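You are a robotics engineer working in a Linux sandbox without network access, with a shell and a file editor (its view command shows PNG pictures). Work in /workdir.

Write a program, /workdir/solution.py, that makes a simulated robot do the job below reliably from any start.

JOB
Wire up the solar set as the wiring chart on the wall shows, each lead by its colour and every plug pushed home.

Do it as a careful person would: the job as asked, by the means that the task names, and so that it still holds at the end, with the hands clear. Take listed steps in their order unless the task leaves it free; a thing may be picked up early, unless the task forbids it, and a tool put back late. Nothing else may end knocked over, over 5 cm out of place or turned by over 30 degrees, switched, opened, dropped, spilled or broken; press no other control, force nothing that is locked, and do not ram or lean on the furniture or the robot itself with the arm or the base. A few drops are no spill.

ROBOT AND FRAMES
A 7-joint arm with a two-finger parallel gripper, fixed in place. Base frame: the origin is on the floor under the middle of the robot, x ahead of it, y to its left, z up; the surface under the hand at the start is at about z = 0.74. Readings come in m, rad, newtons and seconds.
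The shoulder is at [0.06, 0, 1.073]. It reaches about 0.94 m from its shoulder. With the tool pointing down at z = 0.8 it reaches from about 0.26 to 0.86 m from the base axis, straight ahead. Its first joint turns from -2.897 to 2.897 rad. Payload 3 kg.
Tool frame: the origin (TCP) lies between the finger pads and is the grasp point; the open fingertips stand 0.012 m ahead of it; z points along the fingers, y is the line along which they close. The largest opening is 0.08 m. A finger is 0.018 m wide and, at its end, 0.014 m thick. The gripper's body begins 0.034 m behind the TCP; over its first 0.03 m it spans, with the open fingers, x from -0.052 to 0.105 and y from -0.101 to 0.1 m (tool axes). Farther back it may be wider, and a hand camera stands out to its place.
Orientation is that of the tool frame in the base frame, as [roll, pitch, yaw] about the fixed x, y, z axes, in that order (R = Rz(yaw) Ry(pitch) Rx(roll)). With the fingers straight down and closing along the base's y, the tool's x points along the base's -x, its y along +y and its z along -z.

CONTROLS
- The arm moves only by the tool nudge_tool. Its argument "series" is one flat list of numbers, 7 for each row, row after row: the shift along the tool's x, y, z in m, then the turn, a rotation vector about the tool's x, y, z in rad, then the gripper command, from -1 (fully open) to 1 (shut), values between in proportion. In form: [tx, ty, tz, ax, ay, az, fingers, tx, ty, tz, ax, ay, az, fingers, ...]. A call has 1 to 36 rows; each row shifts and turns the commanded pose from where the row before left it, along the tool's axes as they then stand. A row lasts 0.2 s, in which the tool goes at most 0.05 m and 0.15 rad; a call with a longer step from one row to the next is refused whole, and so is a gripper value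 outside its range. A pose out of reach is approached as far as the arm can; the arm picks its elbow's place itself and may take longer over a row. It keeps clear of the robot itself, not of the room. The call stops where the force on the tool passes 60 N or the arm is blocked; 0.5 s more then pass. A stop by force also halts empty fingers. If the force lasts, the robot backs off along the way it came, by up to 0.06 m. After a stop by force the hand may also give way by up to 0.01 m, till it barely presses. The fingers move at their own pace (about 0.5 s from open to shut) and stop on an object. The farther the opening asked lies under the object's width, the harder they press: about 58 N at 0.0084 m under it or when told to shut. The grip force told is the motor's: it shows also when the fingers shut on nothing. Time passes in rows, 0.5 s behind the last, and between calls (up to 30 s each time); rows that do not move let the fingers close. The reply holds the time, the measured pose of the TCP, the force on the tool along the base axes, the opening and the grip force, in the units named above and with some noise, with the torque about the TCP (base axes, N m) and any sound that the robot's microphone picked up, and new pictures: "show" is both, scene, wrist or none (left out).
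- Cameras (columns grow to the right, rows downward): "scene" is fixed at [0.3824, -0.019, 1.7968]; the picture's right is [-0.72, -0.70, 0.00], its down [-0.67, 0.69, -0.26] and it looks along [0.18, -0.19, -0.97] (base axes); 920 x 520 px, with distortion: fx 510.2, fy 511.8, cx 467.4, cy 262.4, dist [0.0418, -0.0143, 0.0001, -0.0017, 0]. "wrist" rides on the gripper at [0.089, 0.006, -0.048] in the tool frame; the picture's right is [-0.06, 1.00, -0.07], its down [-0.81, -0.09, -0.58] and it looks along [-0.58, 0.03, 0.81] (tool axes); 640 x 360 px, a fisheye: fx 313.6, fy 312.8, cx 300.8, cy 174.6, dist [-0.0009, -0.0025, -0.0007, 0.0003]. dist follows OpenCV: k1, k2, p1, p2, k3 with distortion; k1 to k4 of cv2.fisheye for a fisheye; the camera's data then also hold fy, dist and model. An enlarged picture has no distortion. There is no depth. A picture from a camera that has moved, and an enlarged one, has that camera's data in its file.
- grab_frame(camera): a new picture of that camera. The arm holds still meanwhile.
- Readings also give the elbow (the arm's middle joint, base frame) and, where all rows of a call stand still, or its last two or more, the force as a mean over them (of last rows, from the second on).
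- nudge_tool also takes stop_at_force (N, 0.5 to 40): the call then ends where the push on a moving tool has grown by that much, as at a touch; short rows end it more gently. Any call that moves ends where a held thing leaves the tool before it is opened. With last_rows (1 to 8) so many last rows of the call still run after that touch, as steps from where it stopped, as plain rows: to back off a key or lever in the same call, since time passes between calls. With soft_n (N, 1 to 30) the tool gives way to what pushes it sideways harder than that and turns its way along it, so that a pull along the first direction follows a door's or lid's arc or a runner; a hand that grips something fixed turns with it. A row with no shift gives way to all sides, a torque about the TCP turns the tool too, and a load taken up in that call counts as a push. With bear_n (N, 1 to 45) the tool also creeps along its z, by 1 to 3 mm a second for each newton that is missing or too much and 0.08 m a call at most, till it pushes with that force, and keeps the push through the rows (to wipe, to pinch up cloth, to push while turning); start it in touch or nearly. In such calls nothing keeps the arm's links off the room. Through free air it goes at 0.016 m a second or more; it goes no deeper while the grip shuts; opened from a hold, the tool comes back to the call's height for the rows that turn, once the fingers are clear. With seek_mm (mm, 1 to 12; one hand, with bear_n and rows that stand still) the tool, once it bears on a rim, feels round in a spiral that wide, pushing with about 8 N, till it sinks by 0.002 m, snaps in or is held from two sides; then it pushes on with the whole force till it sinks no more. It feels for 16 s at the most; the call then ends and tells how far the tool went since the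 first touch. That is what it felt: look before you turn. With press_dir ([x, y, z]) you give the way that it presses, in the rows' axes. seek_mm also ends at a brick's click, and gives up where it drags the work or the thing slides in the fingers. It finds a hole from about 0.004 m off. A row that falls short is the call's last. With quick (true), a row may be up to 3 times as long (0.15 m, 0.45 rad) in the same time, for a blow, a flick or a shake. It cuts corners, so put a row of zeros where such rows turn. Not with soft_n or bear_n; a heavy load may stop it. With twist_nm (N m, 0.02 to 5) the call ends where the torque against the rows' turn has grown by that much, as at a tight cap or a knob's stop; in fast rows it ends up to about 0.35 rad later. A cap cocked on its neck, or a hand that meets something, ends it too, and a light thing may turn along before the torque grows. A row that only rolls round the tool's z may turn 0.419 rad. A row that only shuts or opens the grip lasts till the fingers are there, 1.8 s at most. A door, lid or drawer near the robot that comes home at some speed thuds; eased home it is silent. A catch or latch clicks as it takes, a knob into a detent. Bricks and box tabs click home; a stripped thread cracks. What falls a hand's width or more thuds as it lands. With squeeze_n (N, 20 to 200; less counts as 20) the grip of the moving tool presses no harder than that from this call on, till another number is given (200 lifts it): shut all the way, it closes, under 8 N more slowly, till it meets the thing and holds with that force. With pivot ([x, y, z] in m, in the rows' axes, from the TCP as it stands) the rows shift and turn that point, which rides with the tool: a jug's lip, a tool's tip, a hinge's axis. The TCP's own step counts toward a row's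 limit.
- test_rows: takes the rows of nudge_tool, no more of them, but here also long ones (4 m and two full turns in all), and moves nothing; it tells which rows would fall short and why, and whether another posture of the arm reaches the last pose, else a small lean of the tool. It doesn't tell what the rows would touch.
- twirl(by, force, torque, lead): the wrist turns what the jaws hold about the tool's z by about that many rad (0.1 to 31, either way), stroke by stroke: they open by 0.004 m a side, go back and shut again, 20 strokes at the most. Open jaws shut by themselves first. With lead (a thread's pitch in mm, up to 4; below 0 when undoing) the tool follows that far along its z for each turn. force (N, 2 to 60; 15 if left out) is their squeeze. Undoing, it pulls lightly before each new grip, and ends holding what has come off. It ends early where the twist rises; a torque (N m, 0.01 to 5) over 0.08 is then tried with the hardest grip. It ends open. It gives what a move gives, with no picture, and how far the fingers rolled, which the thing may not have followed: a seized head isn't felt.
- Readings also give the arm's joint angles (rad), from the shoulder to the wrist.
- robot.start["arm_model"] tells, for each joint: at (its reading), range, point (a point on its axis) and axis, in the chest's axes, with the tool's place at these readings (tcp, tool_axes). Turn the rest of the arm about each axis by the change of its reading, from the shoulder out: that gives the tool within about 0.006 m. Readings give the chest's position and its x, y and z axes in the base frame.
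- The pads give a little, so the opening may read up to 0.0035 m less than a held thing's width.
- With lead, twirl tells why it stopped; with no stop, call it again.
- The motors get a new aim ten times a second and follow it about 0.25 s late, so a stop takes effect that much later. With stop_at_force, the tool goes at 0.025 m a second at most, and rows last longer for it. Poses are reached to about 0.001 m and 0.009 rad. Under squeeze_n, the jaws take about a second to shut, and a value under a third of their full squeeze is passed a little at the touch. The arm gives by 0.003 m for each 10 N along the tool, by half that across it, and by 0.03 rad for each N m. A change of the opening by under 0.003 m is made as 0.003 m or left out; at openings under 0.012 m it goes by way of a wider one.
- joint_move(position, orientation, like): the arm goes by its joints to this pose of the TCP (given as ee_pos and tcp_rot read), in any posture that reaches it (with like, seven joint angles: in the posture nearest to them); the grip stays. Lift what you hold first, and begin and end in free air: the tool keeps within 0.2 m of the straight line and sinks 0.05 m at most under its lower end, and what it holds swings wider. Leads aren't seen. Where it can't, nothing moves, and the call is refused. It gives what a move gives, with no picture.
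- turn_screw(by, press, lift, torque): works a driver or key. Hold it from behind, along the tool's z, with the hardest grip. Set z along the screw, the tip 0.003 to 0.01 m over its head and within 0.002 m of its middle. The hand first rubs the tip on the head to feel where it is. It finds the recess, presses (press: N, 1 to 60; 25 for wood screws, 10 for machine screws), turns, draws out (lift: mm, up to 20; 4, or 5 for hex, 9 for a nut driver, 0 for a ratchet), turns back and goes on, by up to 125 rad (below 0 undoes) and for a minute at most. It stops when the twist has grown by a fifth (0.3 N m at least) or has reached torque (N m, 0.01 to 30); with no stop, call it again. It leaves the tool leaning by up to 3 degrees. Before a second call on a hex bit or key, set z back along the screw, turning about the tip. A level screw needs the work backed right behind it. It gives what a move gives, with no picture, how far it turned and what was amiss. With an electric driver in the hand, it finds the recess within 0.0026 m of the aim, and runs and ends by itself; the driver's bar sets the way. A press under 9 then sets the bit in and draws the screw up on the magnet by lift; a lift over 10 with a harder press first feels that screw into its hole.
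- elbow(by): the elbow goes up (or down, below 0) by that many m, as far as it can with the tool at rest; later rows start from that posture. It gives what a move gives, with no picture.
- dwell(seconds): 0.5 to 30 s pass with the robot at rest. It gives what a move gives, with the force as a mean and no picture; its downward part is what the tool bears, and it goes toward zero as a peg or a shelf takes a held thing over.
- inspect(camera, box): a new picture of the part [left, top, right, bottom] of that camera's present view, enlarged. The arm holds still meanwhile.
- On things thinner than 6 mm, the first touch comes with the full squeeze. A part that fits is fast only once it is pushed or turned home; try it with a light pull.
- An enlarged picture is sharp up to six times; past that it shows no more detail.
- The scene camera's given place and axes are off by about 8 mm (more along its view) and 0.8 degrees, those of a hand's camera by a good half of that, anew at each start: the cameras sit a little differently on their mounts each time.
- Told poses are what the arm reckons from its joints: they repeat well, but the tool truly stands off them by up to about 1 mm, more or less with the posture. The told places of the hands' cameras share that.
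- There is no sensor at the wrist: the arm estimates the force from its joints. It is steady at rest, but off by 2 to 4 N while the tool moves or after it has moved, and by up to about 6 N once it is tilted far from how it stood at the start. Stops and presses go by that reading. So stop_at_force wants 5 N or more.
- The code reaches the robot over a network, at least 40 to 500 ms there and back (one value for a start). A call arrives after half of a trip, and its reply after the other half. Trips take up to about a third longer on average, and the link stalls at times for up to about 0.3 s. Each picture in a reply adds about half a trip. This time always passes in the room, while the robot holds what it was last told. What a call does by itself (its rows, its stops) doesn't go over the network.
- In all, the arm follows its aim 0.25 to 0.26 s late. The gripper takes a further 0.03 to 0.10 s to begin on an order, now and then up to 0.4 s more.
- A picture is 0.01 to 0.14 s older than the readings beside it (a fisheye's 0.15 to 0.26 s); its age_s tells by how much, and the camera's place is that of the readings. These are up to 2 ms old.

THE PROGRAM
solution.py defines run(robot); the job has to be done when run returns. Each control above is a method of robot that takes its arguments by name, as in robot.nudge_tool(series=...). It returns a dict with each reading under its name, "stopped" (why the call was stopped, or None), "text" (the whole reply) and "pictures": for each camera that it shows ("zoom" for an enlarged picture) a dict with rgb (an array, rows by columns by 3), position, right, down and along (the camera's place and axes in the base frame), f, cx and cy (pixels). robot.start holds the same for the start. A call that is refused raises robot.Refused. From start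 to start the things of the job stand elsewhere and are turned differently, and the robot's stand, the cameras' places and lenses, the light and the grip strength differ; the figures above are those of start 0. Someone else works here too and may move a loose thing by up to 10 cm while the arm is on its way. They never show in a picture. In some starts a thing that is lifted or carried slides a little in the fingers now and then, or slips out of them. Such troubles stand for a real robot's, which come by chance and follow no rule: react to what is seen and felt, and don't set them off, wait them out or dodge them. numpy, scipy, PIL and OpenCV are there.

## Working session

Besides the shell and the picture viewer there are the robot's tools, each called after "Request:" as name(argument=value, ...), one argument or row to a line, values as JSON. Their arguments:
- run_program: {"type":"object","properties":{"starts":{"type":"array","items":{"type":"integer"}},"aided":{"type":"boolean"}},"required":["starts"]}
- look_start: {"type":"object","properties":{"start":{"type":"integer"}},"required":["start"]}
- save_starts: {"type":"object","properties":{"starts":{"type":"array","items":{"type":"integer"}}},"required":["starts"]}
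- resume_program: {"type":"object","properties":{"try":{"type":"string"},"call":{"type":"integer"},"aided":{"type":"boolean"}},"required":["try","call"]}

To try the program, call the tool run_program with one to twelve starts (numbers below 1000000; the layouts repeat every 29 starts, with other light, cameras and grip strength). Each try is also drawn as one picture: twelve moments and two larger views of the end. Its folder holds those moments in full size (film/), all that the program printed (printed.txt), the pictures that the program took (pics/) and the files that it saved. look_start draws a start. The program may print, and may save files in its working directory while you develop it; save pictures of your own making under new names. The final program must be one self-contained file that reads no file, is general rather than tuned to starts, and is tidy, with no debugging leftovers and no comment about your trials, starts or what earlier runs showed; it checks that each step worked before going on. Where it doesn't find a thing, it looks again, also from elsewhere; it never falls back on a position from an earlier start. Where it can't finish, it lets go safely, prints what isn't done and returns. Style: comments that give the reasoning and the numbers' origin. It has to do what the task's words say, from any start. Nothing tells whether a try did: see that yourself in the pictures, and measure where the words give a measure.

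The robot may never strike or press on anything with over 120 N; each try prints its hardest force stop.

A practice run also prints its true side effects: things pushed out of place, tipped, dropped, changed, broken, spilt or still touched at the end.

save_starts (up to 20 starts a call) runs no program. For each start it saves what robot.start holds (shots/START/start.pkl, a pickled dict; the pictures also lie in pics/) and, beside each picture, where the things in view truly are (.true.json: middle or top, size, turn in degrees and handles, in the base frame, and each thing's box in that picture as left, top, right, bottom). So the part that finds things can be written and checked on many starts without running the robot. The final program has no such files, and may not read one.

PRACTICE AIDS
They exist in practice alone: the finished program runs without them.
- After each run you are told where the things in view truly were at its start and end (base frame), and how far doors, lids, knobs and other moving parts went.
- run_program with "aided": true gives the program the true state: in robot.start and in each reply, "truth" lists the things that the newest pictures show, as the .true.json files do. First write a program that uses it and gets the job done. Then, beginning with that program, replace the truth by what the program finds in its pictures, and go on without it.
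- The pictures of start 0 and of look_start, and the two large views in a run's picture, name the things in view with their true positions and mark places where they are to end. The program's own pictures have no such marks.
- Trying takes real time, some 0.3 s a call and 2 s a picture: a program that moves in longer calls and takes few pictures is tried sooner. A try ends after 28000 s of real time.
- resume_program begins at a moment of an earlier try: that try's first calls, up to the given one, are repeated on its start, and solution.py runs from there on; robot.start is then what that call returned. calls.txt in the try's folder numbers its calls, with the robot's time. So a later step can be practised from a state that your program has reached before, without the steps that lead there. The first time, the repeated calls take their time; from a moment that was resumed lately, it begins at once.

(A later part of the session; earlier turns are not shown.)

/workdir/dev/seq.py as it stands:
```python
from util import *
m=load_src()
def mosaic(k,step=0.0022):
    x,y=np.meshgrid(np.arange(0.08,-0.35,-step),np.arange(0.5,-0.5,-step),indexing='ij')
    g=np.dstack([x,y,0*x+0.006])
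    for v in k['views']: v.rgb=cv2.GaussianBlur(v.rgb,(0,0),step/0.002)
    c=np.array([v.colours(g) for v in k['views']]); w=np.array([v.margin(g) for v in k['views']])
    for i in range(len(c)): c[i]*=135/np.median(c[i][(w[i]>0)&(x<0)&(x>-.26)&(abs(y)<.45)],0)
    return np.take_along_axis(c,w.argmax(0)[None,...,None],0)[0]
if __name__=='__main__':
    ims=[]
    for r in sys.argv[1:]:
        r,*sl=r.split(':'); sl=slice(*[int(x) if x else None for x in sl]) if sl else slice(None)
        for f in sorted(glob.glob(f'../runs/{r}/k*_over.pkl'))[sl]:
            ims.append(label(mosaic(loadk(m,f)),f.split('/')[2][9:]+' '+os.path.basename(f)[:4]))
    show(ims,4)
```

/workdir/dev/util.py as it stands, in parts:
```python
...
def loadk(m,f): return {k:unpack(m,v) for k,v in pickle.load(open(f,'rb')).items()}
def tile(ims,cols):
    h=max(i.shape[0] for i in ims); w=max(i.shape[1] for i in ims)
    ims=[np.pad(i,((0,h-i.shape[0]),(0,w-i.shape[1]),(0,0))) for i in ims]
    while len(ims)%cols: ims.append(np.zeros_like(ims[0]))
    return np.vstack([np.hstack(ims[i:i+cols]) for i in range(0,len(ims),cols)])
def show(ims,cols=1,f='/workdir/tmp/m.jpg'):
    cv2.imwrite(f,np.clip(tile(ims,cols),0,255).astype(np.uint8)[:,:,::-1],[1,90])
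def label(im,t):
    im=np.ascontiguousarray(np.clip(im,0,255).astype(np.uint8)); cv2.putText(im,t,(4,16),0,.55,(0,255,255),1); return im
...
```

```bash
cd /workdir/dev; python - <<'E'
from util import *
import seq
m=seq.m
ims=[]
for f in ('2/k031','2/k034','4/k046','4/k049','6/k026','6/k029'):
    try: k=loadk(m,f'../runs/019_start{f}_held.pkl')
    except Exception as e: print(e); continue
    v=k['view']; ims.append(label(cv2.resize(v.rgb,(304,304)),f))
a=tile(ims,6); ims=[]
for f in ('2/k029','4/k044','6/k024','2/k035','2/k038','2/k041','1/k022','1/k036'):
    k=loadk(seq.m,f'../runs/019_start{f}_over.pkl'); ims.append(label(seq.mosaic(k),f))
show([a,tile(ims,4)],1)
E
```

```text
(no output)
```

View /workdir/tmp/m.jpg

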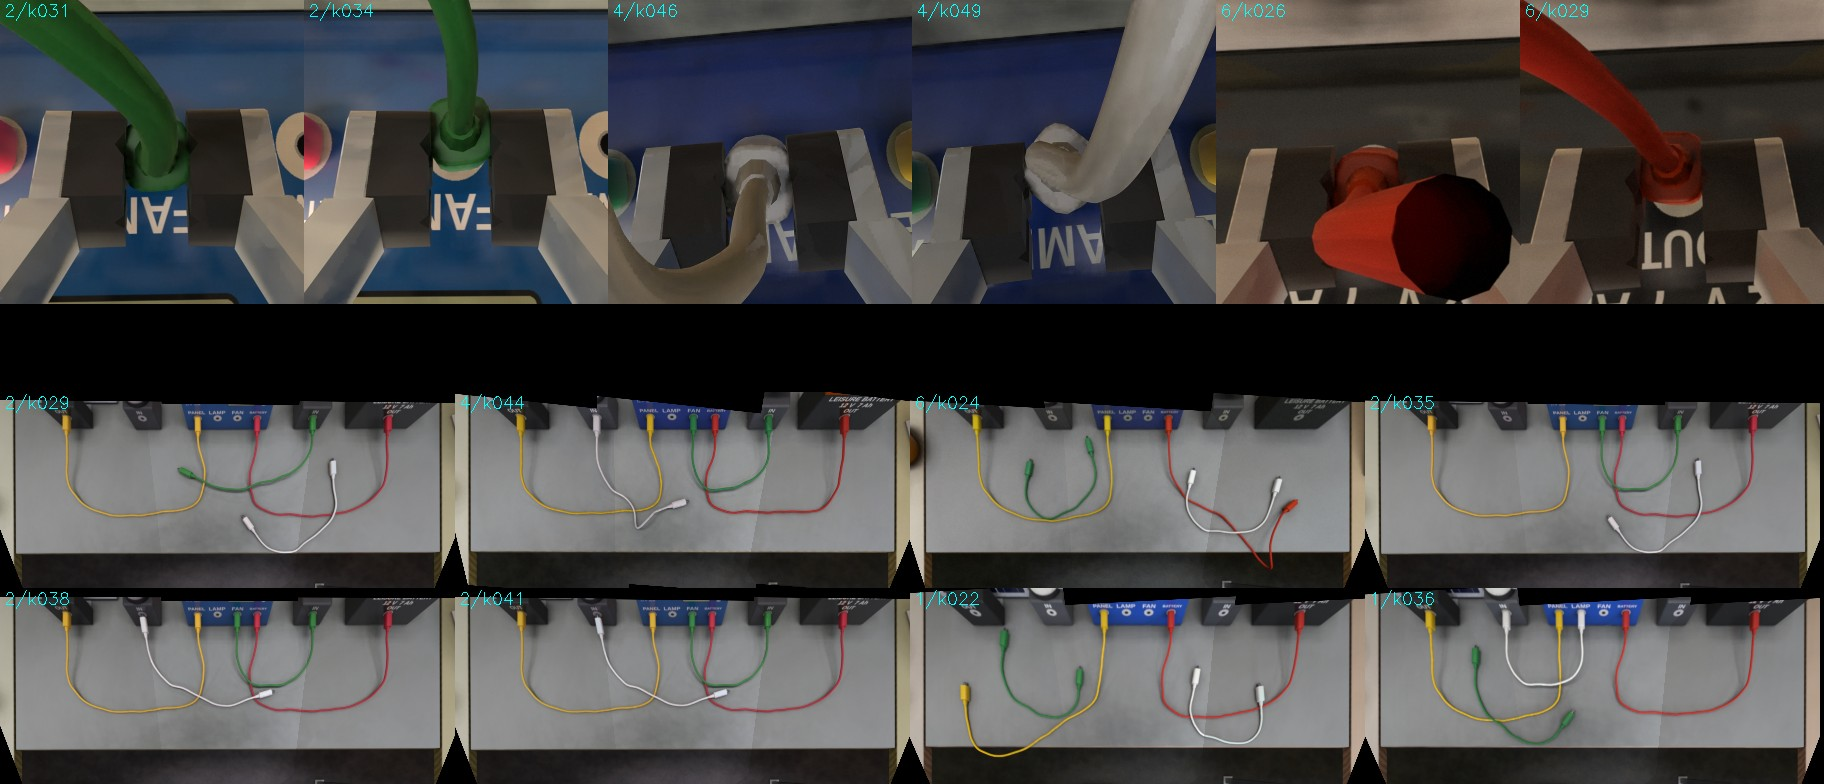

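```bash
cd /workdir/dev; wc -l src/*.py; cat src/10_base.py src/15_dev.py src/20_hand.py
```

```text
  125 src/10_base.py
   14 src/15_dev.py
  150 src/20_hand.py
  139 src/30_bench.py
  202 src/40_sight.py
   54 src/50_room.py
  487 src/60_job.py
 1171 total
import itertools
from collections import Counter
from dataclasses import dataclass
from functools import partial

import cv2
import numpy as np
from scipy import ndimage
from scipy.optimize import least_squares
from scipy.sparse import csgraph
from scipy.spatial import cKDTree
from scipy.spatial.transform import Rotation

AHEAD, LEFT, UP = np.eye(3)
DEG = np.pi / 180


# ---------------------------------------------------------------- geometry

def unit(v):
    return v / np.linalg.norm(v, axis=-1, keepdims=True)


def wrap(angle):
    return (angle + np.pi) % (2 * np.pi) - np.pi


def turn(vector):
    """The matrix of a rotation vector."""
    return cv2.Rodrigues(np.array(vector, float))[0]


def turn_vector(matrix):
    return Rotation.from_matrix(matrix).as_rotvec()


def level(heading):
    """The level unit vector of a heading."""
    return np.array([np.cos(heading), np.sin(heading), 0.0])


def attitude(heading, tilt, roll=0.0):
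    """Tool axes with the camera at the rear: the fingers point down, swung by
    tilt towards the heading and then rolled about it."""
    return turn(heading * UP) @ turn(roll * AHEAD) @ turn(-tilt * LEFT) @ np.diag([-1.0, 1.0, -1.0])


class View:
    """A picture, with its camera's lens, place and axes (right, down, along)."""

    def __init__(self, picture):
        self.rgb = np.asarray(picture["rgb"], np.float32)
        self.place = np.array(picture["position"], float)
        u, _, vt = np.linalg.svd(np.array([picture[k] for k in ("right", "down", "along")], float).T)
        self.axes = u @ vt
        self.focal = np.array([picture["f"], picture.get("fy", picture["f"])], float)
        self.centre = np.array([picture["cx"], picture["cy"]], float)
        self.dist = picture.get("dist")
        self.fisheye = picture.get("model") == "fisheye"

    def project(self, points):
        x, y, z = np.moveaxis((points - self.place) @ self.axes, -1, 0)
        if self.fisheye:
            radius = np.hypot(x, y) + 1e-12
            angle = np.arctan2(radius, z)
            gain = angle * np.polyval([*self.dist[::-1], 1], angle ** 2) / radius
            a, b = x * gain, y * gain
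        else:
            z = np.maximum(z, 1e-3)
            a, b = x / z, y / z
            if self.dist is not None:
                k1, k2, p1, p2, k3 = self.dist
                r2 = np.minimum(a * a + b * b, 2.5)  # the polynomial folds back outside the picture
                gain = np.polyval([k3, k2, k1, 1], r2)
                a, b = (a * gain + 2 * p1 * a * b + p2 * (r2 + 2 * a * a),
                        b * gain + 2 * p2 * a * b + p1 * (r2 + 2 * b * b))
        return np.stack([a, b], -1) * self.focal + self.centre

    def margin(self, points):
        """How many pixels inside the picture the points are."""
        pixels = self.project(points)
        return np.minimum(pixels, np.array(self.rgb.shape[1::-1]) - 1 - pixels).min(-1)

    def colours(self, grid):
        """The colours seen at a grid of points (rows by columns by 3)."""
        return cv2.remap(self.rgb, self.project(grid).astype(np.float32), None, cv2.INTER_LINEAR)


class Kinematics:
    """The arm's own model, in the base frame."""

    def __init__(self, start):
        model = start["arm_model"]
        chest, axes = np.array(start["chest position"]), np.array(start["chest axes"])
        self.rest = np.array(model["at"])
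        self.low, self.high = np.array(model["range"]).T
        self.points = np.array(model["point"]) @ axes + chest
        self.joint_axes = unit(np.array(model["axis"]) @ axes)
        self.tcp = np.array(model["tcp"]) @ axes + chest
        self.tool = (np.array(model["tool_axes"]) @ axes).T

    def forward(self, joints):
        rotation, shift = np.eye(3), np.zeros(3)
        points, axes = np.empty((7, 3)), np.empty((7, 3))
        for i, angle in enumerate(joints - self.rest):
            points[i], axes[i] = rotation @ self.points[i] + shift, rotation @ self.joint_axes[i]
            rotation = rotation @ turn(angle * self.joint_axes[i])
            shift = points[i] - rotation @ self.points[i]
        return rotation @ self.tcp + shift, rotation @ self.tool, points, axes

    def solve(self, place, axes, swing=0.0):
        """Joint angles for a pose, or None. The search sets out with the elbow
        up (swing 0), out to the right (1) or out to the left (-1)."""
        bearing = np.arctan2(*(place - self.points[0])[1::-1])
        twist = wrap(bearing - np.arctan2(-axes[0, 1], axes[1, 1]))
        joints = np.array([bearing - 0.7 * swing, 0.7, 0.7 * swing, 1.9, -0.9 * swing, 0.7, twist + 0.7 * swing])
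        for _ in range(80):
            tcp, tool, points, joint_axes = self.forward(joints)
            error = np.r_[place - tcp, 0.3 * turn_vector(axes @ tool.T)]
            if np.linalg.norm(error) < 5e-4:
                return joints
            jacobian = np.r_[np.cross(joint_axes, tcp - points).T, 0.3 * joint_axes.T]
            step = jacobian.T @ np.linalg.solve(jacobian @ jacobian.T + 5e-4 * np.eye(6), error)
            joints = np.clip(joints + step * min(1, 0.3 / abs(step).max()), self.low + 0.1, self.high - 0.1)
        return None
import pickle, copy, time  #DEV
np.set_printoptions(precision=4, suppress=True, linewidth=200)  #DEV
_kept = [0]  #DEV
def trace(*a): print(*a, file=open("trace.txt", "a"))  #DEV
def _pack(v):  #DEV
    if isinstance(v, View):  #DEV
        d = dict(v.__dict__); d["rgb"] = cv2.imencode(".png", v.rgb.astype(np.uint8))[1]; return ("View", d)  #DEV
    if isinstance(v, list): return [_pack(x) for x in v]  #DEV
    if hasattr(v, "__dataclass_fields__"): return (type(v).__name__, dict(v.__dict__))  #DEV
    return v  #DEV
def keep(tag, **k):  #DEV
    _kept[0] += 1  #DEV
    pickle.dump({a: _pack(b) for a, b in k.items()}, open(f"k{_kept[0]:03d}_{tag}.pkl", "wb"))  #DEV
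    return _kept[0]  #DEV


# ---------------------------------------------------------------- the robot

class Setback(Exception):
    """A step did not work out; the caller makes the hand safe and looks again."""


class Hand:
    """Moves and looks. All poses are in the bench frame, once that is set."""

    def __init__(self, robot):
        self.robot = robot
        self.kinematics = Kinematics(robot.start)
        self.origin, self.frame = np.zeros(3), np.eye(3)
        self.mount_error = np.zeros(6)  # shift and turn of the wrist camera, in tool axes
        self.gap = 0.08  # the opening asked of the fingers
        self.reading = robot.start
        self.heard = ""
        self.aim = self.place, self.axes
        self.lens = View(robot.start["pictures"]["wrist"])
        self.lens.place = (self.lens.place - self.place) @ self.axes
        self.lens.axes = self.axes.T @ self.lens.axes

    @property
    def place(self):
        return (np.array(self.reading["ee_pos"]) - self.origin) @ self.frame

    @property
    def axes(self):
        return self.frame.T @ Rotation.from_euler("xyz", self.reading["tcp_rot"]).as_matrix()

    @property
    def force(self):
        return np.array(self.reading.get("mean force", self.reading["contact_force"])) @ self.frame

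    @property
    def opening(self):
        return self.reading["opening"]

    def shift_frame(self, origin, heading):
        """Goes over to the frame that has this origin and heading in the present one."""
        spin = turn(heading * UP)
        self.origin, self.frame = self.origin + self.frame @ origin, self.frame @ spin
        self.aim = (self.aim[0] - origin) @ spin, spin.T @ self.aim[1]

    def posture(self, place, axes, swing=0.0):
        return self.kinematics.solve(self.origin + self.frame @ place, self.frame @ axes, swing)

    def reaches(self, place, axes):
        return any(self.posture(place, axes, swing) is not None for swing in (0, 1, -1))

    def rows(self, poses, speed):
        """Rows of 0.2 s that lead from the commanded pose straight through the poses."""
        place, axes = self.aim
        fingers = 1 - self.gap / 0.04
        rows = []
        for goal, goal_axes in poses:
            shift, spin = goal - place, turn_vector(axes.T @ goal_axes)
            count = max(1, int(np.ceil(max(np.linalg.norm(shift) / (0.2 * speed), np.linalg.norm(spin) / 0.12))))
            for _ in range(count):
                rows.append([float(v) for v in (*(shift @ axes / count), *(spin / count), fingers)])
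                axes = axes @ turn(spin / count)
            place = goal
        return rows

    def can_follow(self, *poses):
        """Whether the arm gets through the poses from its present posture."""
        series = []
        for (place, axes), (goal, goal_axes) in zip((self.aim, *poses), poses):
            series += [*((goal - place) @ axes), *turn_vector(axes.T @ goal_axes), 0]
        verdict = self.robot.test_rows(series=[float(v) for v in series])["text"]
        if "fall short" in verdict: trace("test_rows:", verdict[:400], self.reading["joint angles"])  #DEV
        return "fall short" not in verdict

    def move(self, *poses, speed=0.2, **options):
        """Goes through the poses (place, axes). False if the arm stopped or fell short."""
        rows = self.rows(poses, speed)
        for first in range(0, len(rows), 36):
            self.reading = self.robot.nudge_tool(series=sum(rows[first:first + 36], []), **options)
            self.heard += str(self.reading.get("heard", ""))
            if self.reading["stopped"] or "out of reach" in self.reading["text"]:
                "as was asked" in str(self.reading["stopped"]) or trace("move:", self.reading["stopped"], [x for x in self.reading["text"].split("\n") if "reach" in x], self.reading["joint angles"])  #DEV
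                self.aim = self.place, self.axes
                return False
        self.aim = poses[-1]
        return True

    def go(self, *poses, **options):
        """A move that has to arrive."""
        if not self.move(*poses, **options):
            raise Setback(self.reading["stopped"] or "a pose is out of reach")

    def nudge(self, shift, **options):
        return self.move((self.aim[0] + shift, self.aim[1]), **options)

    def rest(self):
        """Stands still, which lets the arm settle and gives the force as a mean."""
        self.move(self.aim, self.aim)

    def settle(self):
        """Takes out the error, up to a few mm, with which the arm has reached its aim."""
        self.rest()
        aim = self.aim
        if self.nudge(aim[0] - self.place):
            self.aim = aim

    def lean(self, shift):
        """A small, slow step, and the mean force that is felt at its end."""
        self.go(*[(self.aim[0] + shift, self.aim[1])] * 3, speed=0.012)
        return self.force

    def set_gap(self, gap):
        self.gap = gap
        self.rest()

    def swing_to(self, place, axes, swing=0.0):
        """Goes by the joints into a fresh posture, which unwinds the wrist. Free air only."""
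        like = self.posture(place, axes, swing)
        if like is None:
            return False
        try:
            self.reading = self.robot.joint_move(
                position=(self.origin + self.frame @ place).tolist(),
                orientation=Rotation.from_matrix(self.frame @ axes).as_euler("xyz").tolist(), like=like.tolist())
        except self.robot.Refused:
            trace("joint_move refused")  #DEV
            return False
        self.aim = self.place, self.axes
        return not self.reading["stopped"]

    def view(self, picture, on_wrist=True):
        view = View(picture)
        view.place, view.axes = (view.place - self.origin) @ self.frame, self.frame.T @ view.axes
        if on_wrist:
            view.place = view.place + self.axes @ self.mount_error[:3]
            view.axes = turn(self.axes @ self.mount_error[3:]) @ view.axes
        return view

    def look(self, camera="wrist"):
        return self.view(self.robot.grab_frame(camera=camera)["pictures"][camera], camera == "wrist")

    def zoom(self, points):
        """An enlarged wrist picture that takes in the points, as far as the camera sees them."""
        size = np.array(self.lens.rgb.shape[1::-1])
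        pixels = self.lens.project((points - self.place) @ self.axes - self.mount_error[:3])
        low = np.clip(pixels.min(0), 0, size - 40)
        high = np.clip(pixels.max(0), low + 40, size)
        reply = self.robot.inspect(camera="wrist", box=[int(v) for v in (*low, *high)])
        return self.view(reply["pictures"]["zoom"])
```

```bash
cd /workdir/dev; cat src/30_bench.py src/40_sight.py src/50_room.py
```

```text
# ---------------------------------------------------------------- the bench

# The set at its nominal size, measured in calibrated wrist pictures. Its eight sockets stand in
# one line; from the left: panel, lamp, the controller's PANEL, LAMP, FAN and BATTERY, fan, battery.
SOCKET_PITCH = 0.044
SOCKET_Y = np.array([0.33, 0.175, *(SOCKET_PITCH * np.array([1.5, 0.5, -0.5, -1.5])), -0.175, -0.33])
SOCKET_HEIGHT = 0.04
RING_RADIUS = 0.0091  # the white ring round each socket


def spot_bench(view, height):
    """Finds the controller's blue top with the battery's red top beside it in a scene picture.
    Gives a score (2 is a perfect match), the bench frame's origin and its heading."""
    step = 0.005
    x, y = np.meshgrid(np.arange(-1.1, 1.2, step), np.arange(-1.15, 1.15, step))
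    tops = view.colours(np.dstack([x, y, np.full_like(x, height + 0.1)]))  # both are 0.1 m tall
    hue, saturation, value = cv2.split(cv2.cvtColor(tops / 255, cv2.COLOR_RGB2HSV))
    blue = np.float32((hue > 185) & (hue < 260) & (saturation > 0.3) & (value > 0.15))
    red = np.float32(((hue > 315) | (hue < 30)) & (saturation > 0.58) & (value > 0.2))
    dx, dy = np.meshgrid(*[np.arange(-26, 27) * step] * 2)
    best = -np.inf, None, None
    for heading in np.arange(-180, 180, 3) * DEG:
        ahead, left = level(heading), level(heading + np.pi / 2)
        deep, wide = dx * ahead[0] + dy * ahead[1], dx * left[0] + dy * left[1]

        def match(mask, width, depth):
            outside = np.maximum(abs(wide) - width / 2, abs(deep) - depth / 2)
            top = outside < 0
            border = (outside > 0.01) & (outside < 0.035) & (deep > -depth / 2)  # the front may show
            return cv2.filter2D(mask, -1, np.float32(top / top.sum() - border / border.sum()))

        offset = SOCKET_Y[-1] * left / step
        score = match(blue, 0.18, 0.055) + ndimage.shift(match(red, 0.15, 0.065), -offset[1::-1], order=0)
        at = np.unravel_index(score.argmax(), score.shape)
        if score[at] > best[0]:
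            best = score[at], np.array([x[at], y[at], height]) - 0.028 * ahead, heading
    return best


def find_rings(view):
    """Where the sight lines to the sockets' rings cross the plane x = 0. Drawn on that plane
    a ring is a true circle, however the camera stands."""
    step, half = 0.001, 13
    y, z = np.meshgrid(np.arange(-0.46, 0.46, step), np.arange(-0.03, 0.11, step))
    grid = np.dstack([0 * y, y, z])
    whiteness = view.colours(grid).min(2)
    distance = np.hypot(*np.meshgrid(*[np.arange(-half, half + 1) * step] * 2))
    radii = RING_RADIUS * np.array([0.78, 0.88, 1.0, 1.12, 1.25])
    scores = np.array([cv2.matchTemplate(
        whiteness, cv2.GaussianBlur(np.float32((distance > 0.38 * r) & (distance < r)), (0, 0), 0.7),
        cv2.TM_CCOEFF_NORMED) for r in radii])
    best = scores.max(0)
    angles = np.linspace(0, 2 * np.pi, 48, endpoint=False)
    spokes = np.c_[0 * angles, np.cos(angles), np.sin(angles)]
    harmonics = np.c_[np.ones(48), spokes[:, 1:], np.cos(2 * angles), np.sin(2 * angles)]
    rings = []
    for i, j in np.argwhere((best > 0.65) & (best == ndimage.maximum_filter(best, 15))):
        centre, radius = grid[i + half, j + half], radii[scores[:, i, j].argmax()]
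        for _ in range(3):
            along = np.linspace(0.7, 1.25, 45) * radius
            fall = -np.gradient(view.colours(centre + spokes[:, None] * along[:, None]).mean(2), axis=1)
            weight = np.maximum(fall - 0.5 * fall.max(1, keepdims=True), 0) + 1e-9
            rim = weight @ along / weight.sum(1)
            fit = np.linalg.lstsq(harmonics, rim, rcond=None)[0]
            radius, centre = fit[0], centre + [0, fit[1], fit[2]]
        # Letters and half-hidden rings are not this round; very slanting views are not exact.
        if np.std(harmonics @ fit - rim) < 0.0003 and unit(centre - view.place)[0] > 0.5:
            rings.append(centre)
    return np.array(rings).reshape(-1, 3)


def name_rings(view, rings):
    """Tells which socket each ring belongs to: {socket number: ring}. A rough bench frame shifts,
    stretches and tapers the row of rings, so the likeliest such change is searched for."""
    if len(rings) < 4:
        return {}
    rings = rings[abs(rings[:, 2] - np.median(rings[:, 2])) < 0.025]
    aside = rings[:, 1] - view.place[1]
    changes = np.array(list(itertools.product(
        np.arange(-0.06, 0.061, 0.004), np.arange(-0.2, 0.21, 0.02), np.arange(-0.3, 0.31, 0.1))))
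    moved = rings[:, 1] + changes @ np.array([aside ** 0, aside, aside ** 2])
    miss = abs(moved[:, :, None] - SOCKET_Y)
    cost = (np.minimum(miss.min(2) / 0.012, 1) ** 2).sum(1) + ((changes / [0.08, 0.4, 0.8]) ** 2).sum(1)
    named = {int(row.argmin()): ring for row, ring in zip(miss[cost.argmin()], rings) if row.min() < 0.012}
    return named if len(named) >= 4 else {}


def adjust(sightings):
    """Solves for the sockets' places and the camera's mounting error together.
    Gives both, and by how much each sight line misses its socket."""
    numbers, places, lines, tools = (np.array(column) for column in zip(*sightings))
    nominal = np.c_[0 * SOCKET_Y, SOCKET_Y, np.full(8, SOCKET_HEIGHT)].ravel()

    def misses(x):
        to_socket = x[6:].reshape(8, 3)[numbers] - places - tools @ x[:3]
        return np.cross(to_socket, Rotation.from_rotvec(tools @ x[3:6]).apply(lines))

    def residuals(x):
        # Each term is scaled by its spread: a sight line, the mount's shift and turn, the rough frame.
        return np.r_[misses(x).ravel() / 0.0003, x[:3] / 0.008, x[3:6] / 0.008, (x[6:] - nominal) / 0.1]

    x = least_squares(residuals, np.r_[np.zeros(6), nominal], x_scale=0.001, loss="soft_l1").x
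    return x[6:].reshape(8, 3), x[:6], np.linalg.norm(misses(x), axis=1)


def survey(hand):
    """Sights the sockets with the hand turned in many ways, which also calibrates its camera.
    Puts the bench frame on them, and gives their places and the set's size against the nominal."""
    # x, y, z, heading, tilt, roll; the hand stays 0.06 m short of the devices, twice the rough frame's error.
    stations = [(-0.18, 0, 0.18, 0, 5, 0), (-0.15, 0.1, 0.17, 30, 0, 0), (-0.13, 0.29, 0.14, 0, 5, 0),
                (-0.15, 0.22, 0.15, -30, 5, 0), (-0.15, 0.05, 0.17, 0, 0, 22), (-0.11, 0, 0.09, 0, 14, 0),
                (-0.15, -0.16, 0.15, 35, 10, 0), (-0.15, -0.12, 0.15, -35, 10, 0),
                (-0.15, -0.2, 0.15, 0, 15, -22), (-0.1, -0.28, 0.09, 0, 22, 0)]
    sightings = []
    for aside in (0, 0.03, -0.03):  # a second round from elsewhere if the fingers hid too much
        for x, y, z, *angles in stations:
            if hand.move((np.array([x, y + aside, z]), attitude(*np.array(angles) * DEG)), speed=0.15):
                hand.rest()
                view = hand.look()
                keep("survey", view=view, axes=hand.axes)  #DEV
                sightings += [(number, view.place, unit(ring - view.place), hand.axes)
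                              for number, ring in name_rings(view, find_rings(view)).items()]
        if len(sightings) < 24:
            continue
        sockets, mount_error, misses = adjust(sightings)
        seen = np.bincount([s[0] for s, miss in zip(sightings, misses) if miss < 0.001], minlength=8)
        trace("survey", seen, len(misses), np.sort(misses)[[len(misses) // 2, -1]] * 1000, mount_error * 1000)  #DEV
        if seen.min() >= 2:
            middle = sockets[2:6].mean(0)
            size = np.linalg.norm(sockets[2] - sockets[5]) / (3 * SOCKET_PITCH)
            origin = middle - size * SOCKET_HEIGHT * UP
            heading = -np.arctan(np.polyfit(sockets[:, 1], sockets[:, 0], 1)[0])
            hand.mount_error = mount_error
            hand.shift_frame(origin, heading)
            trace("frame change", origin, heading / DEG, "size", size)  #DEV
            return (sockets - origin) @ turn(heading * UP), size
    raise Setback("the sockets were not found")


# ---------------------------------------------------------------- the chart and the leads, by sight

# Range of hue (degrees) and least saturation, once the light's cast is taken out.
HUES = {"yellow": (28, 72, 0.46), "green": (85, 175, 0.26), "red": (-35, 20, 0.38)}
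COLOURS = [*HUES, "white"]
DEVICE_SOCKETS, CONTROLLER_SOCKETS = [0, 1, 6, 7], [2, 3, 4, 5]
BENCH_FRONT, BENCH_SIDE = -0.268, 0.465

# A plug at its nominal size: a square body with the pin ahead and a tapering boot behind.
PLUG_WIDTH, PLUG_LENGTH, PIN_LENGTH, BOOT_LENGTH = 0.013, 0.03, 0.008, 0.011
CORD_WIDTH = 0.0045
CORD_STEP = 0.005  # between the points of a traced cord


def colour_masks(relative):
    """Which pixels have each lead's colour, given their ratio to a neutral background."""
    hue, saturation, value = cv2.split(cv2.cvtColor(np.float32(relative), cv2.COLOR_RGB2HSV))
    masks = {colour: ((hue - low) % 360 < high - low) & (saturation * np.minimum(2.2 * value, 1) > least)
             for colour, (low, high, least) in HUES.items()}
    # White is 1.2 to 1.9 times as bright as the bench. Its edge is cut at a quarter of the contrast,
    # and is sharp, which that of a patch of light is not.
    excess = relative.mean(2) - 1
    bright = (saturation < 0.28) & (excess > np.maximum(0.09, 0.25 * ndimage.maximum_filter(excess, 7)))
    parts, count = ndimage.label(bright)
    rims = parts * ~ndimage.binary_erosion(bright)
    sharpness = ndimage.median(ndimage.morphological_gradient(np.maximum(excess, -0.02), 5), rims, np.arange(count + 1))
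    masks["white"] = bright & (sharpness > 0.15)[parts]
    return masks


def chart_wiring(view):
    """The two sockets that the chart joins by each colour, or None if it is not plain to read.
    The chart hangs 0.18 m behind the sockets; its lines are read where they leave the devices'
    boxes and where they enter the controller's."""
    y, z = np.meshgrid(np.arange(-0.2, 0.2, 0.001), np.arange(0.222, 0.32, 0.001))
    sheet = view.colours(np.dstack([np.full_like(y, 0.18), y, z]))
    masks = colour_masks(sheet / (np.median(sheet, (0, 1)) + 1))
    wiring = {colour: [] for colour in COLOURS}
    for sockets, pitch, height in ((DEVICE_SOCKETS, 0.105, 0.3), (CONTROLLER_SOCKETS, 0.064, 0.234)):
        windows = [(abs(y - column * pitch) < 0.02) & (abs(z - height) < 0.012) for column in (1.5, 0.5, -0.5, -1.5)]
        # A line fills a fifth of its window; the white one is the one that leaves it blank.
        found = [next((c for c in HUES if masks[c][window].mean() > 0.06), "white") for window in windows]
        if len(set(found)) < 4:
            return None
        for colour, socket in zip(found, sockets):
            wiring[colour].append(socket)
    return {colour: sorted(sockets) for colour, sockets in wiring.items()}


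def read_chart(hand):
    for place in ((-0.2, 0, 0.42), (-0.15, 0.08, 0.4), (-0.15, -0.08, 0.45)):
        if hand.move((np.array(place), attitude(0, 30 * DEG))):
            hand.rest()
            wiring = chart_wiring(hand.zoom(np.array([[0.18, y, z] for y in (-0.25, 0.25) for z in (0.15, 0.4)])))
            if wiring:
                return wiring
    raise Setback("the wiring chart could not be read")


@dataclass(eq=False)
class End:
    """A loose end of a lead: the middle of its plug's body and where the pin points. If the plug
    is not to be seen, the place is where the lead goes out of sight, and there is no heading."""
    place: np.ndarray
    heading: float = None
    misfit: float = None


class Plan:
    """Pictures taken from one place, redrawn as a map at the height of a lying plug's axis."""

    def __init__(self, views, size, low, high, step):
        self.size, self.step, self.eye = size, step, views[0].place
        x, y = np.mgrid[low[0]:high[0]:step, low[1]:high[1]:step]
        self.grid = np.dstack([x, y, np.full_like(x, size * PLUG_WIDTH / 2)])
        # The map ends under the sockets' white rings, and short of the frame that shows at the bench's corners.
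        far = self.onto_map(np.array([0, 0, size * (SOCKET_HEIGHT - RING_RADIUS) - 0.002]))[0]
        margins = np.array([view.margin(self.grid) for view in views])
        self.seen = (margins.max(0) > 1) & (x < far) & (abs(y) < BENCH_SIDE - np.where(x < BENCH_FRONT + 0.004, 0.025, 0.01))
        bare = self.seen & (x > BENCH_FRONT + 0.005) & (x < -0.008)
        self.relative = np.zeros_like(self.grid)
        for number, view in enumerate(views):
            colours = cv2.GaussianBlur(view.colours(self.grid), (0, 0), 0.0005 / step)
            part, sample = margins.argmax(0) == number, bare & (margins[number] > 1)
            if sample.any():
                self.relative[part] = (colours / self.background(colours, sample))[part]
        self.masks = {colour: self.seen & ndimage.binary_opening(mask, np.ones((round(0.002 / step),) * 2))
                      for colour, mask in colour_masks(self.relative).items()}

    def background(self, colours, sample):
        """The bench top's own colour, shadows included: the median over 0.06 m, in which leads are few."""
        stride = round(0.004 / self.step)
        tint = colours / (np.median(colours[sample], 0) + 1)
        sample = sample & (tint.min(2) > 0.8 * tint.max(2))
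        thinned = np.where(sample[..., None], colours, np.nan)[::stride, ::stride]
        padded = np.pad(thinned, ((7, 7), (7, 7), (0, 0)), constant_values=np.nan)
        windows = np.lib.stride_tricks.sliding_window_view(padded, (15, 15), (0, 1))[::2, ::2]
        known = sample[::2 * stride, ::2 * stride]
        median = np.ones((*known.shape, 3), np.float32)
        median[known] = np.nanmedian(windows[known], (2, 3))
        nearest = ndimage.distance_transform_edt(~known, return_distances=False, return_indices=True)
        return cv2.resize(median[tuple(nearest)], colours.shape[1::-1]) + 0.1

    def onto_map(self, points):
        """Where points at any height appear on the map."""
        return self.eye + (points - self.eye) * (self.grid[0, 0, 2] - self.eye[2]) / (points[..., 2:] - self.eye[2])

    def read(self, layer, points):
        cells = (self.onto_map(points) - self.grid[0, 0])[..., :2] / self.step
        return ndimage.map_coordinates(layer, np.moveaxis(cells, -1, 0), float, order=0, mode="nearest")

    def socket_colour(self, socket):
        """The colour of the plug that sticks in a socket, or None."""
        body = socket + self.size * np.array([[x, y, 0] for x in np.linspace(-0.024, -0.014, 6)
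                                              for y in np.linspace(-0.004, 0.004, 9)])
        top = body + self.size * PLUG_WIDTH / 2 * UP
        return next((colour for colour in COLOURS if self.read(self.masks[colour], top).mean() > 0.7), None)

    def outline(self, colour, points, middle, heading):
        """About how far the points lie outside the outline of a plug and the start of its cord.
        Seen at a slant, the top is drawn away from the camera and the underside towards it."""
        half_width, half_length = self.size * PLUG_WIDTH / 2, self.size * PLUG_LENGTH / 2
        axes = turn(heading * UP)[:2, :2]
        slant = (middle - self.eye[:2]) @ axes / (self.eye[2] - half_width) + 1e-9
        # The rounded edges cut a fifth off that, and a white plug's flanks are as dim as the bench.
        top, bottom = half_width * np.array([0.8, 0.4 if colour == "white" else -0.8])
        along, across = ((points - middle) @ axes - slant * (top + bottom) / 2).T
        smear, normal = abs(slant) * (top - bottom) / 2, unit(slant[::-1] * [1, -1])
        body = np.max([abs(along) - half_length - smear[0], abs(across) - half_width - smear[1],
                       abs(along * normal[0] + across * normal[1]) - abs(normal) @ [half_length, half_width]], 0)
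        radius = np.interp(-along - half_length, [0, self.size * BOOT_LENGTH], [0.65 * half_width, CORD_WIDTH / 2])
        return np.minimum(body, np.maximum(abs(across) - radius * np.hypot(1, slant[1]), along))

    def fit_plug(self, colour, guess):
        """Fits the outline to the colour's mask. Other leads may lie on top, so their pixels don't count."""
        hidden = ~self.seen | np.any([mask for other, mask in self.masks.items() if other != colour], 0)
        fit = np.r_[guess[:2], 0.0]
        for headings in (np.arange(0, 360, 10) * DEG, None):
            near = (np.linalg.norm(self.grid[..., :2] - fit[:2], axis=2) < 0.028) & ~hidden
            points, mask = self.grid[near][:, :2], self.masks[colour][near]

            def misses(x):
                return 0.5 - 0.5 * np.tanh(self.outline(colour, points, x[:2], x[2]) / self.step) - mask

            if headings is None:
                starts = [fit]
            else:
                heading = min(headings, key=lambda h: np.sum(misses(np.r_[fit[:2], h]) ** 2))
                starts = [np.r_[fit[:2], heading + flip] for flip in (0, np.pi)]
            best = min((least_squares(misses, x, x_scale=[0.001, 0.001, 0.1], max_nfev=25) for x in starts),
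                       key=lambda result: result.cost)
            fit = best.x
        misfit = 2 * best.cost * self.step ** 2 / (PLUG_WIDTH * PLUG_LENGTH)
        return End(np.r_[fit[:2], self.grid[0, 0, 2]], wrap(fit[2]), misfit)

    def plugs(self, colour):
        """The plugs of one colour, best fit first: they are where the mask is twice as thick as a cord."""
        thick, count = ndimage.label(ndimage.distance_transform_edt(self.masks[colour]) * self.step > 0.004)
        found = []
        for plug in sorted((self.fit_plug(colour, self.grid[thick == n + 1].mean(0)) for n in range(count)),
                           key=lambda plug: plug.misfit):
            if plug.misfit < 0.4 and all(np.linalg.norm(plug.place - other.place) > 0.01 for other in found):
                found.append(plug)
        return found

    def sticks_out(self, colour, socket):
        """How far short of home a socket's plug is, by the rear of its body."""
        length = self.size * PLUG_LENGTH
        plug = self.fit_plug(colour, self.onto_map(socket - length / 2 * AHEAD))
        return self.onto_map(socket - length * AHEAD)[0] - (plug.place[0] - length / 2)

    def cord(self, colour, start=None, end=None):
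        """The line along a lead. An end that is not given is as far as the lead shows."""
        stride = round(0.002 / self.step)
        points = self.grid[::stride, ::stride][self.masks[colour][::stride, ::stride]]
        if len(points) < 20:
            return None
        tree = cKDTree(points)
        # Hops of up to 0.04 m pass under other leads; their steep price keeps the line on the mask elsewhere.
        hops = tree.sparse_distance_matrix(tree, 0.04, output_type="coo_matrix").tocsr()
        hops.data *= 1 + np.minimum(hops.data / 0.004, 3)
        parts = csgraph.connected_components(hops)[1]
        main = np.flatnonzero(parts == np.bincount(parts).argmax())

        def farthest(first):
            return main[csgraph.dijkstra(hops, indices=first)[main].argmax()]

        def nearest(point):
            return main[np.linalg.norm(points[main] - point, axis=1).argmin()]

        first = farthest(main[0]) if start is None else nearest(start)
        route = [farthest(first) if end is None else nearest(end)]
        before = csgraph.dijkstra(hops, indices=first, return_predecessors=True)[1]
        while route[-1] != first:
            route.append(before[route[-1]])
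        line = np.array([points[near].mean(0) for near in tree.query_ball_point(points[route[::-1]], 0.007)])
        length = np.r_[0, np.linalg.norm(np.diff(line, axis=0), axis=1).cumsum()]
        if length[-1] < 0.03:
            return None
        return np.array([np.interp(np.arange(0, length[-1], CORD_STEP), length, column) for column in line.T]).T


# ---------------------------------------------------------------- room for the hand

def box_points(x, y, z):
    """Points at most 12 mm apart on the faces of a box, given by its three ranges."""
    ticks = [np.linspace(low, high, int(np.ceil(abs(high - low) / 0.012)) + 1) for low, high in (x, y, z)]
    points = np.array(list(itertools.product(*ticks)))
    return points[((points == points[0]) | (points == points[-1])).any(1)]


OPEN = 0.024  # the opening for all grips: 5 mm to spare on either side of a plug
# The hand in tool axes: fingers, body, the block on its front, camera, flange and wrist.
HULL = np.concatenate([box_points(*box) for box in (
    ((-0.009, 0.009), (-0.026, 0.026), (-0.01, 0.012)), ((-0.01, 0.01), (-0.039, 0.039), (-0.034, -0.012)),
    ((-0.022, 0.022), (-0.104, 0.104), (-0.06, -0.034)), ((-0.03, 0.03), (-0.104, 0.104), (-0.11, -0.06)),
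    ((-0.052, -0.03), (-0.018, 0.018), (-0.082, -0.046)), ((0.07, 0.105), (-0.018, 0.018), (-0.085, -0.05)),
    ((-0.044, 0.044), (-0.09, 0.044), (-0.155, -0.11)), ((-0.06, 0.06), (-0.06, 0.06), (-0.3, -0.155)))])

# The devices at their nominal size, as boxes standing on the bench: the sockets that they are
# centred on, then front, back, half width and top.
DEVICES = [([0], 0, 0.04, 0.034, 0.067), ([0], 0.05, 0.17, 0.095, 0.26), ([1], 0, 0.062, 0.031, 0.135),
           ([3, 4], 0, 0.07, 0.094, 0.112), ([6], 0, 0.062, 0.031, 0.067), ([6], 0.004, 0.06, 0.051, 0.175),
           ([7], -0.001, 0.07, 0.078, 0.102)]


class Room:
    """What the hand has to keep clear of, as boxes in the bench frame."""

    def __init__(self, sockets, size, filled):
        boxes = [([0.16, -1, -1], [1, 1, 1])]  # the wall
        # Other people's things stand on the tables to either side.
        boxes += [([-0.4, BENCH_SIDE + 0.02, -1], [1, 1, 0.32]), ([-0.4, -1, -1], [1, -BENCH_SIDE - 0.015, 0.32])]
        for numbers, *shape in DEVICES:
            front, back, half_width, top = size * np.array(shape)
            y = sockets[numbers, 1].mean()
            boxes.append(([front, y - half_width, -1], [back, y + half_width, top]))
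        # A plug in its socket counts with the first centimetre of its cord; the rest gives way.
        boxes += [(sockets[n] - [0.052, 0.007, 1], sockets[n] + [0, 0.007, 0.005]) for n in filled]
        self.low, self.high = np.array(boxes).transpose(1, 0, 2)[:, :, None]

    def clearance(self, place, axes):
        points = place + HULL @ axes.T
        return np.maximum(self.low - points, points - self.high).max(2).min()

    def allows(self, *poses, spare=0.004):
        """Whether the hand stays clear in the poses and on the straight ways between them."""
        for (place, axes), (goal, goal_axes) in zip(poses, poses[1:]):
            spin = turn_vector(axes.T @ goal_axes)
            count = int(np.linalg.norm(goal - place) / 0.02 + np.linalg.norm(spin) / 0.2) + 1
            for share in np.arange(count) / count:
                if self.clearance(place + share * (goal - place), axes @ turn(share * spin)) < spare:
                    return False
        return self.clearance(*poses[-1]) >= spare
```

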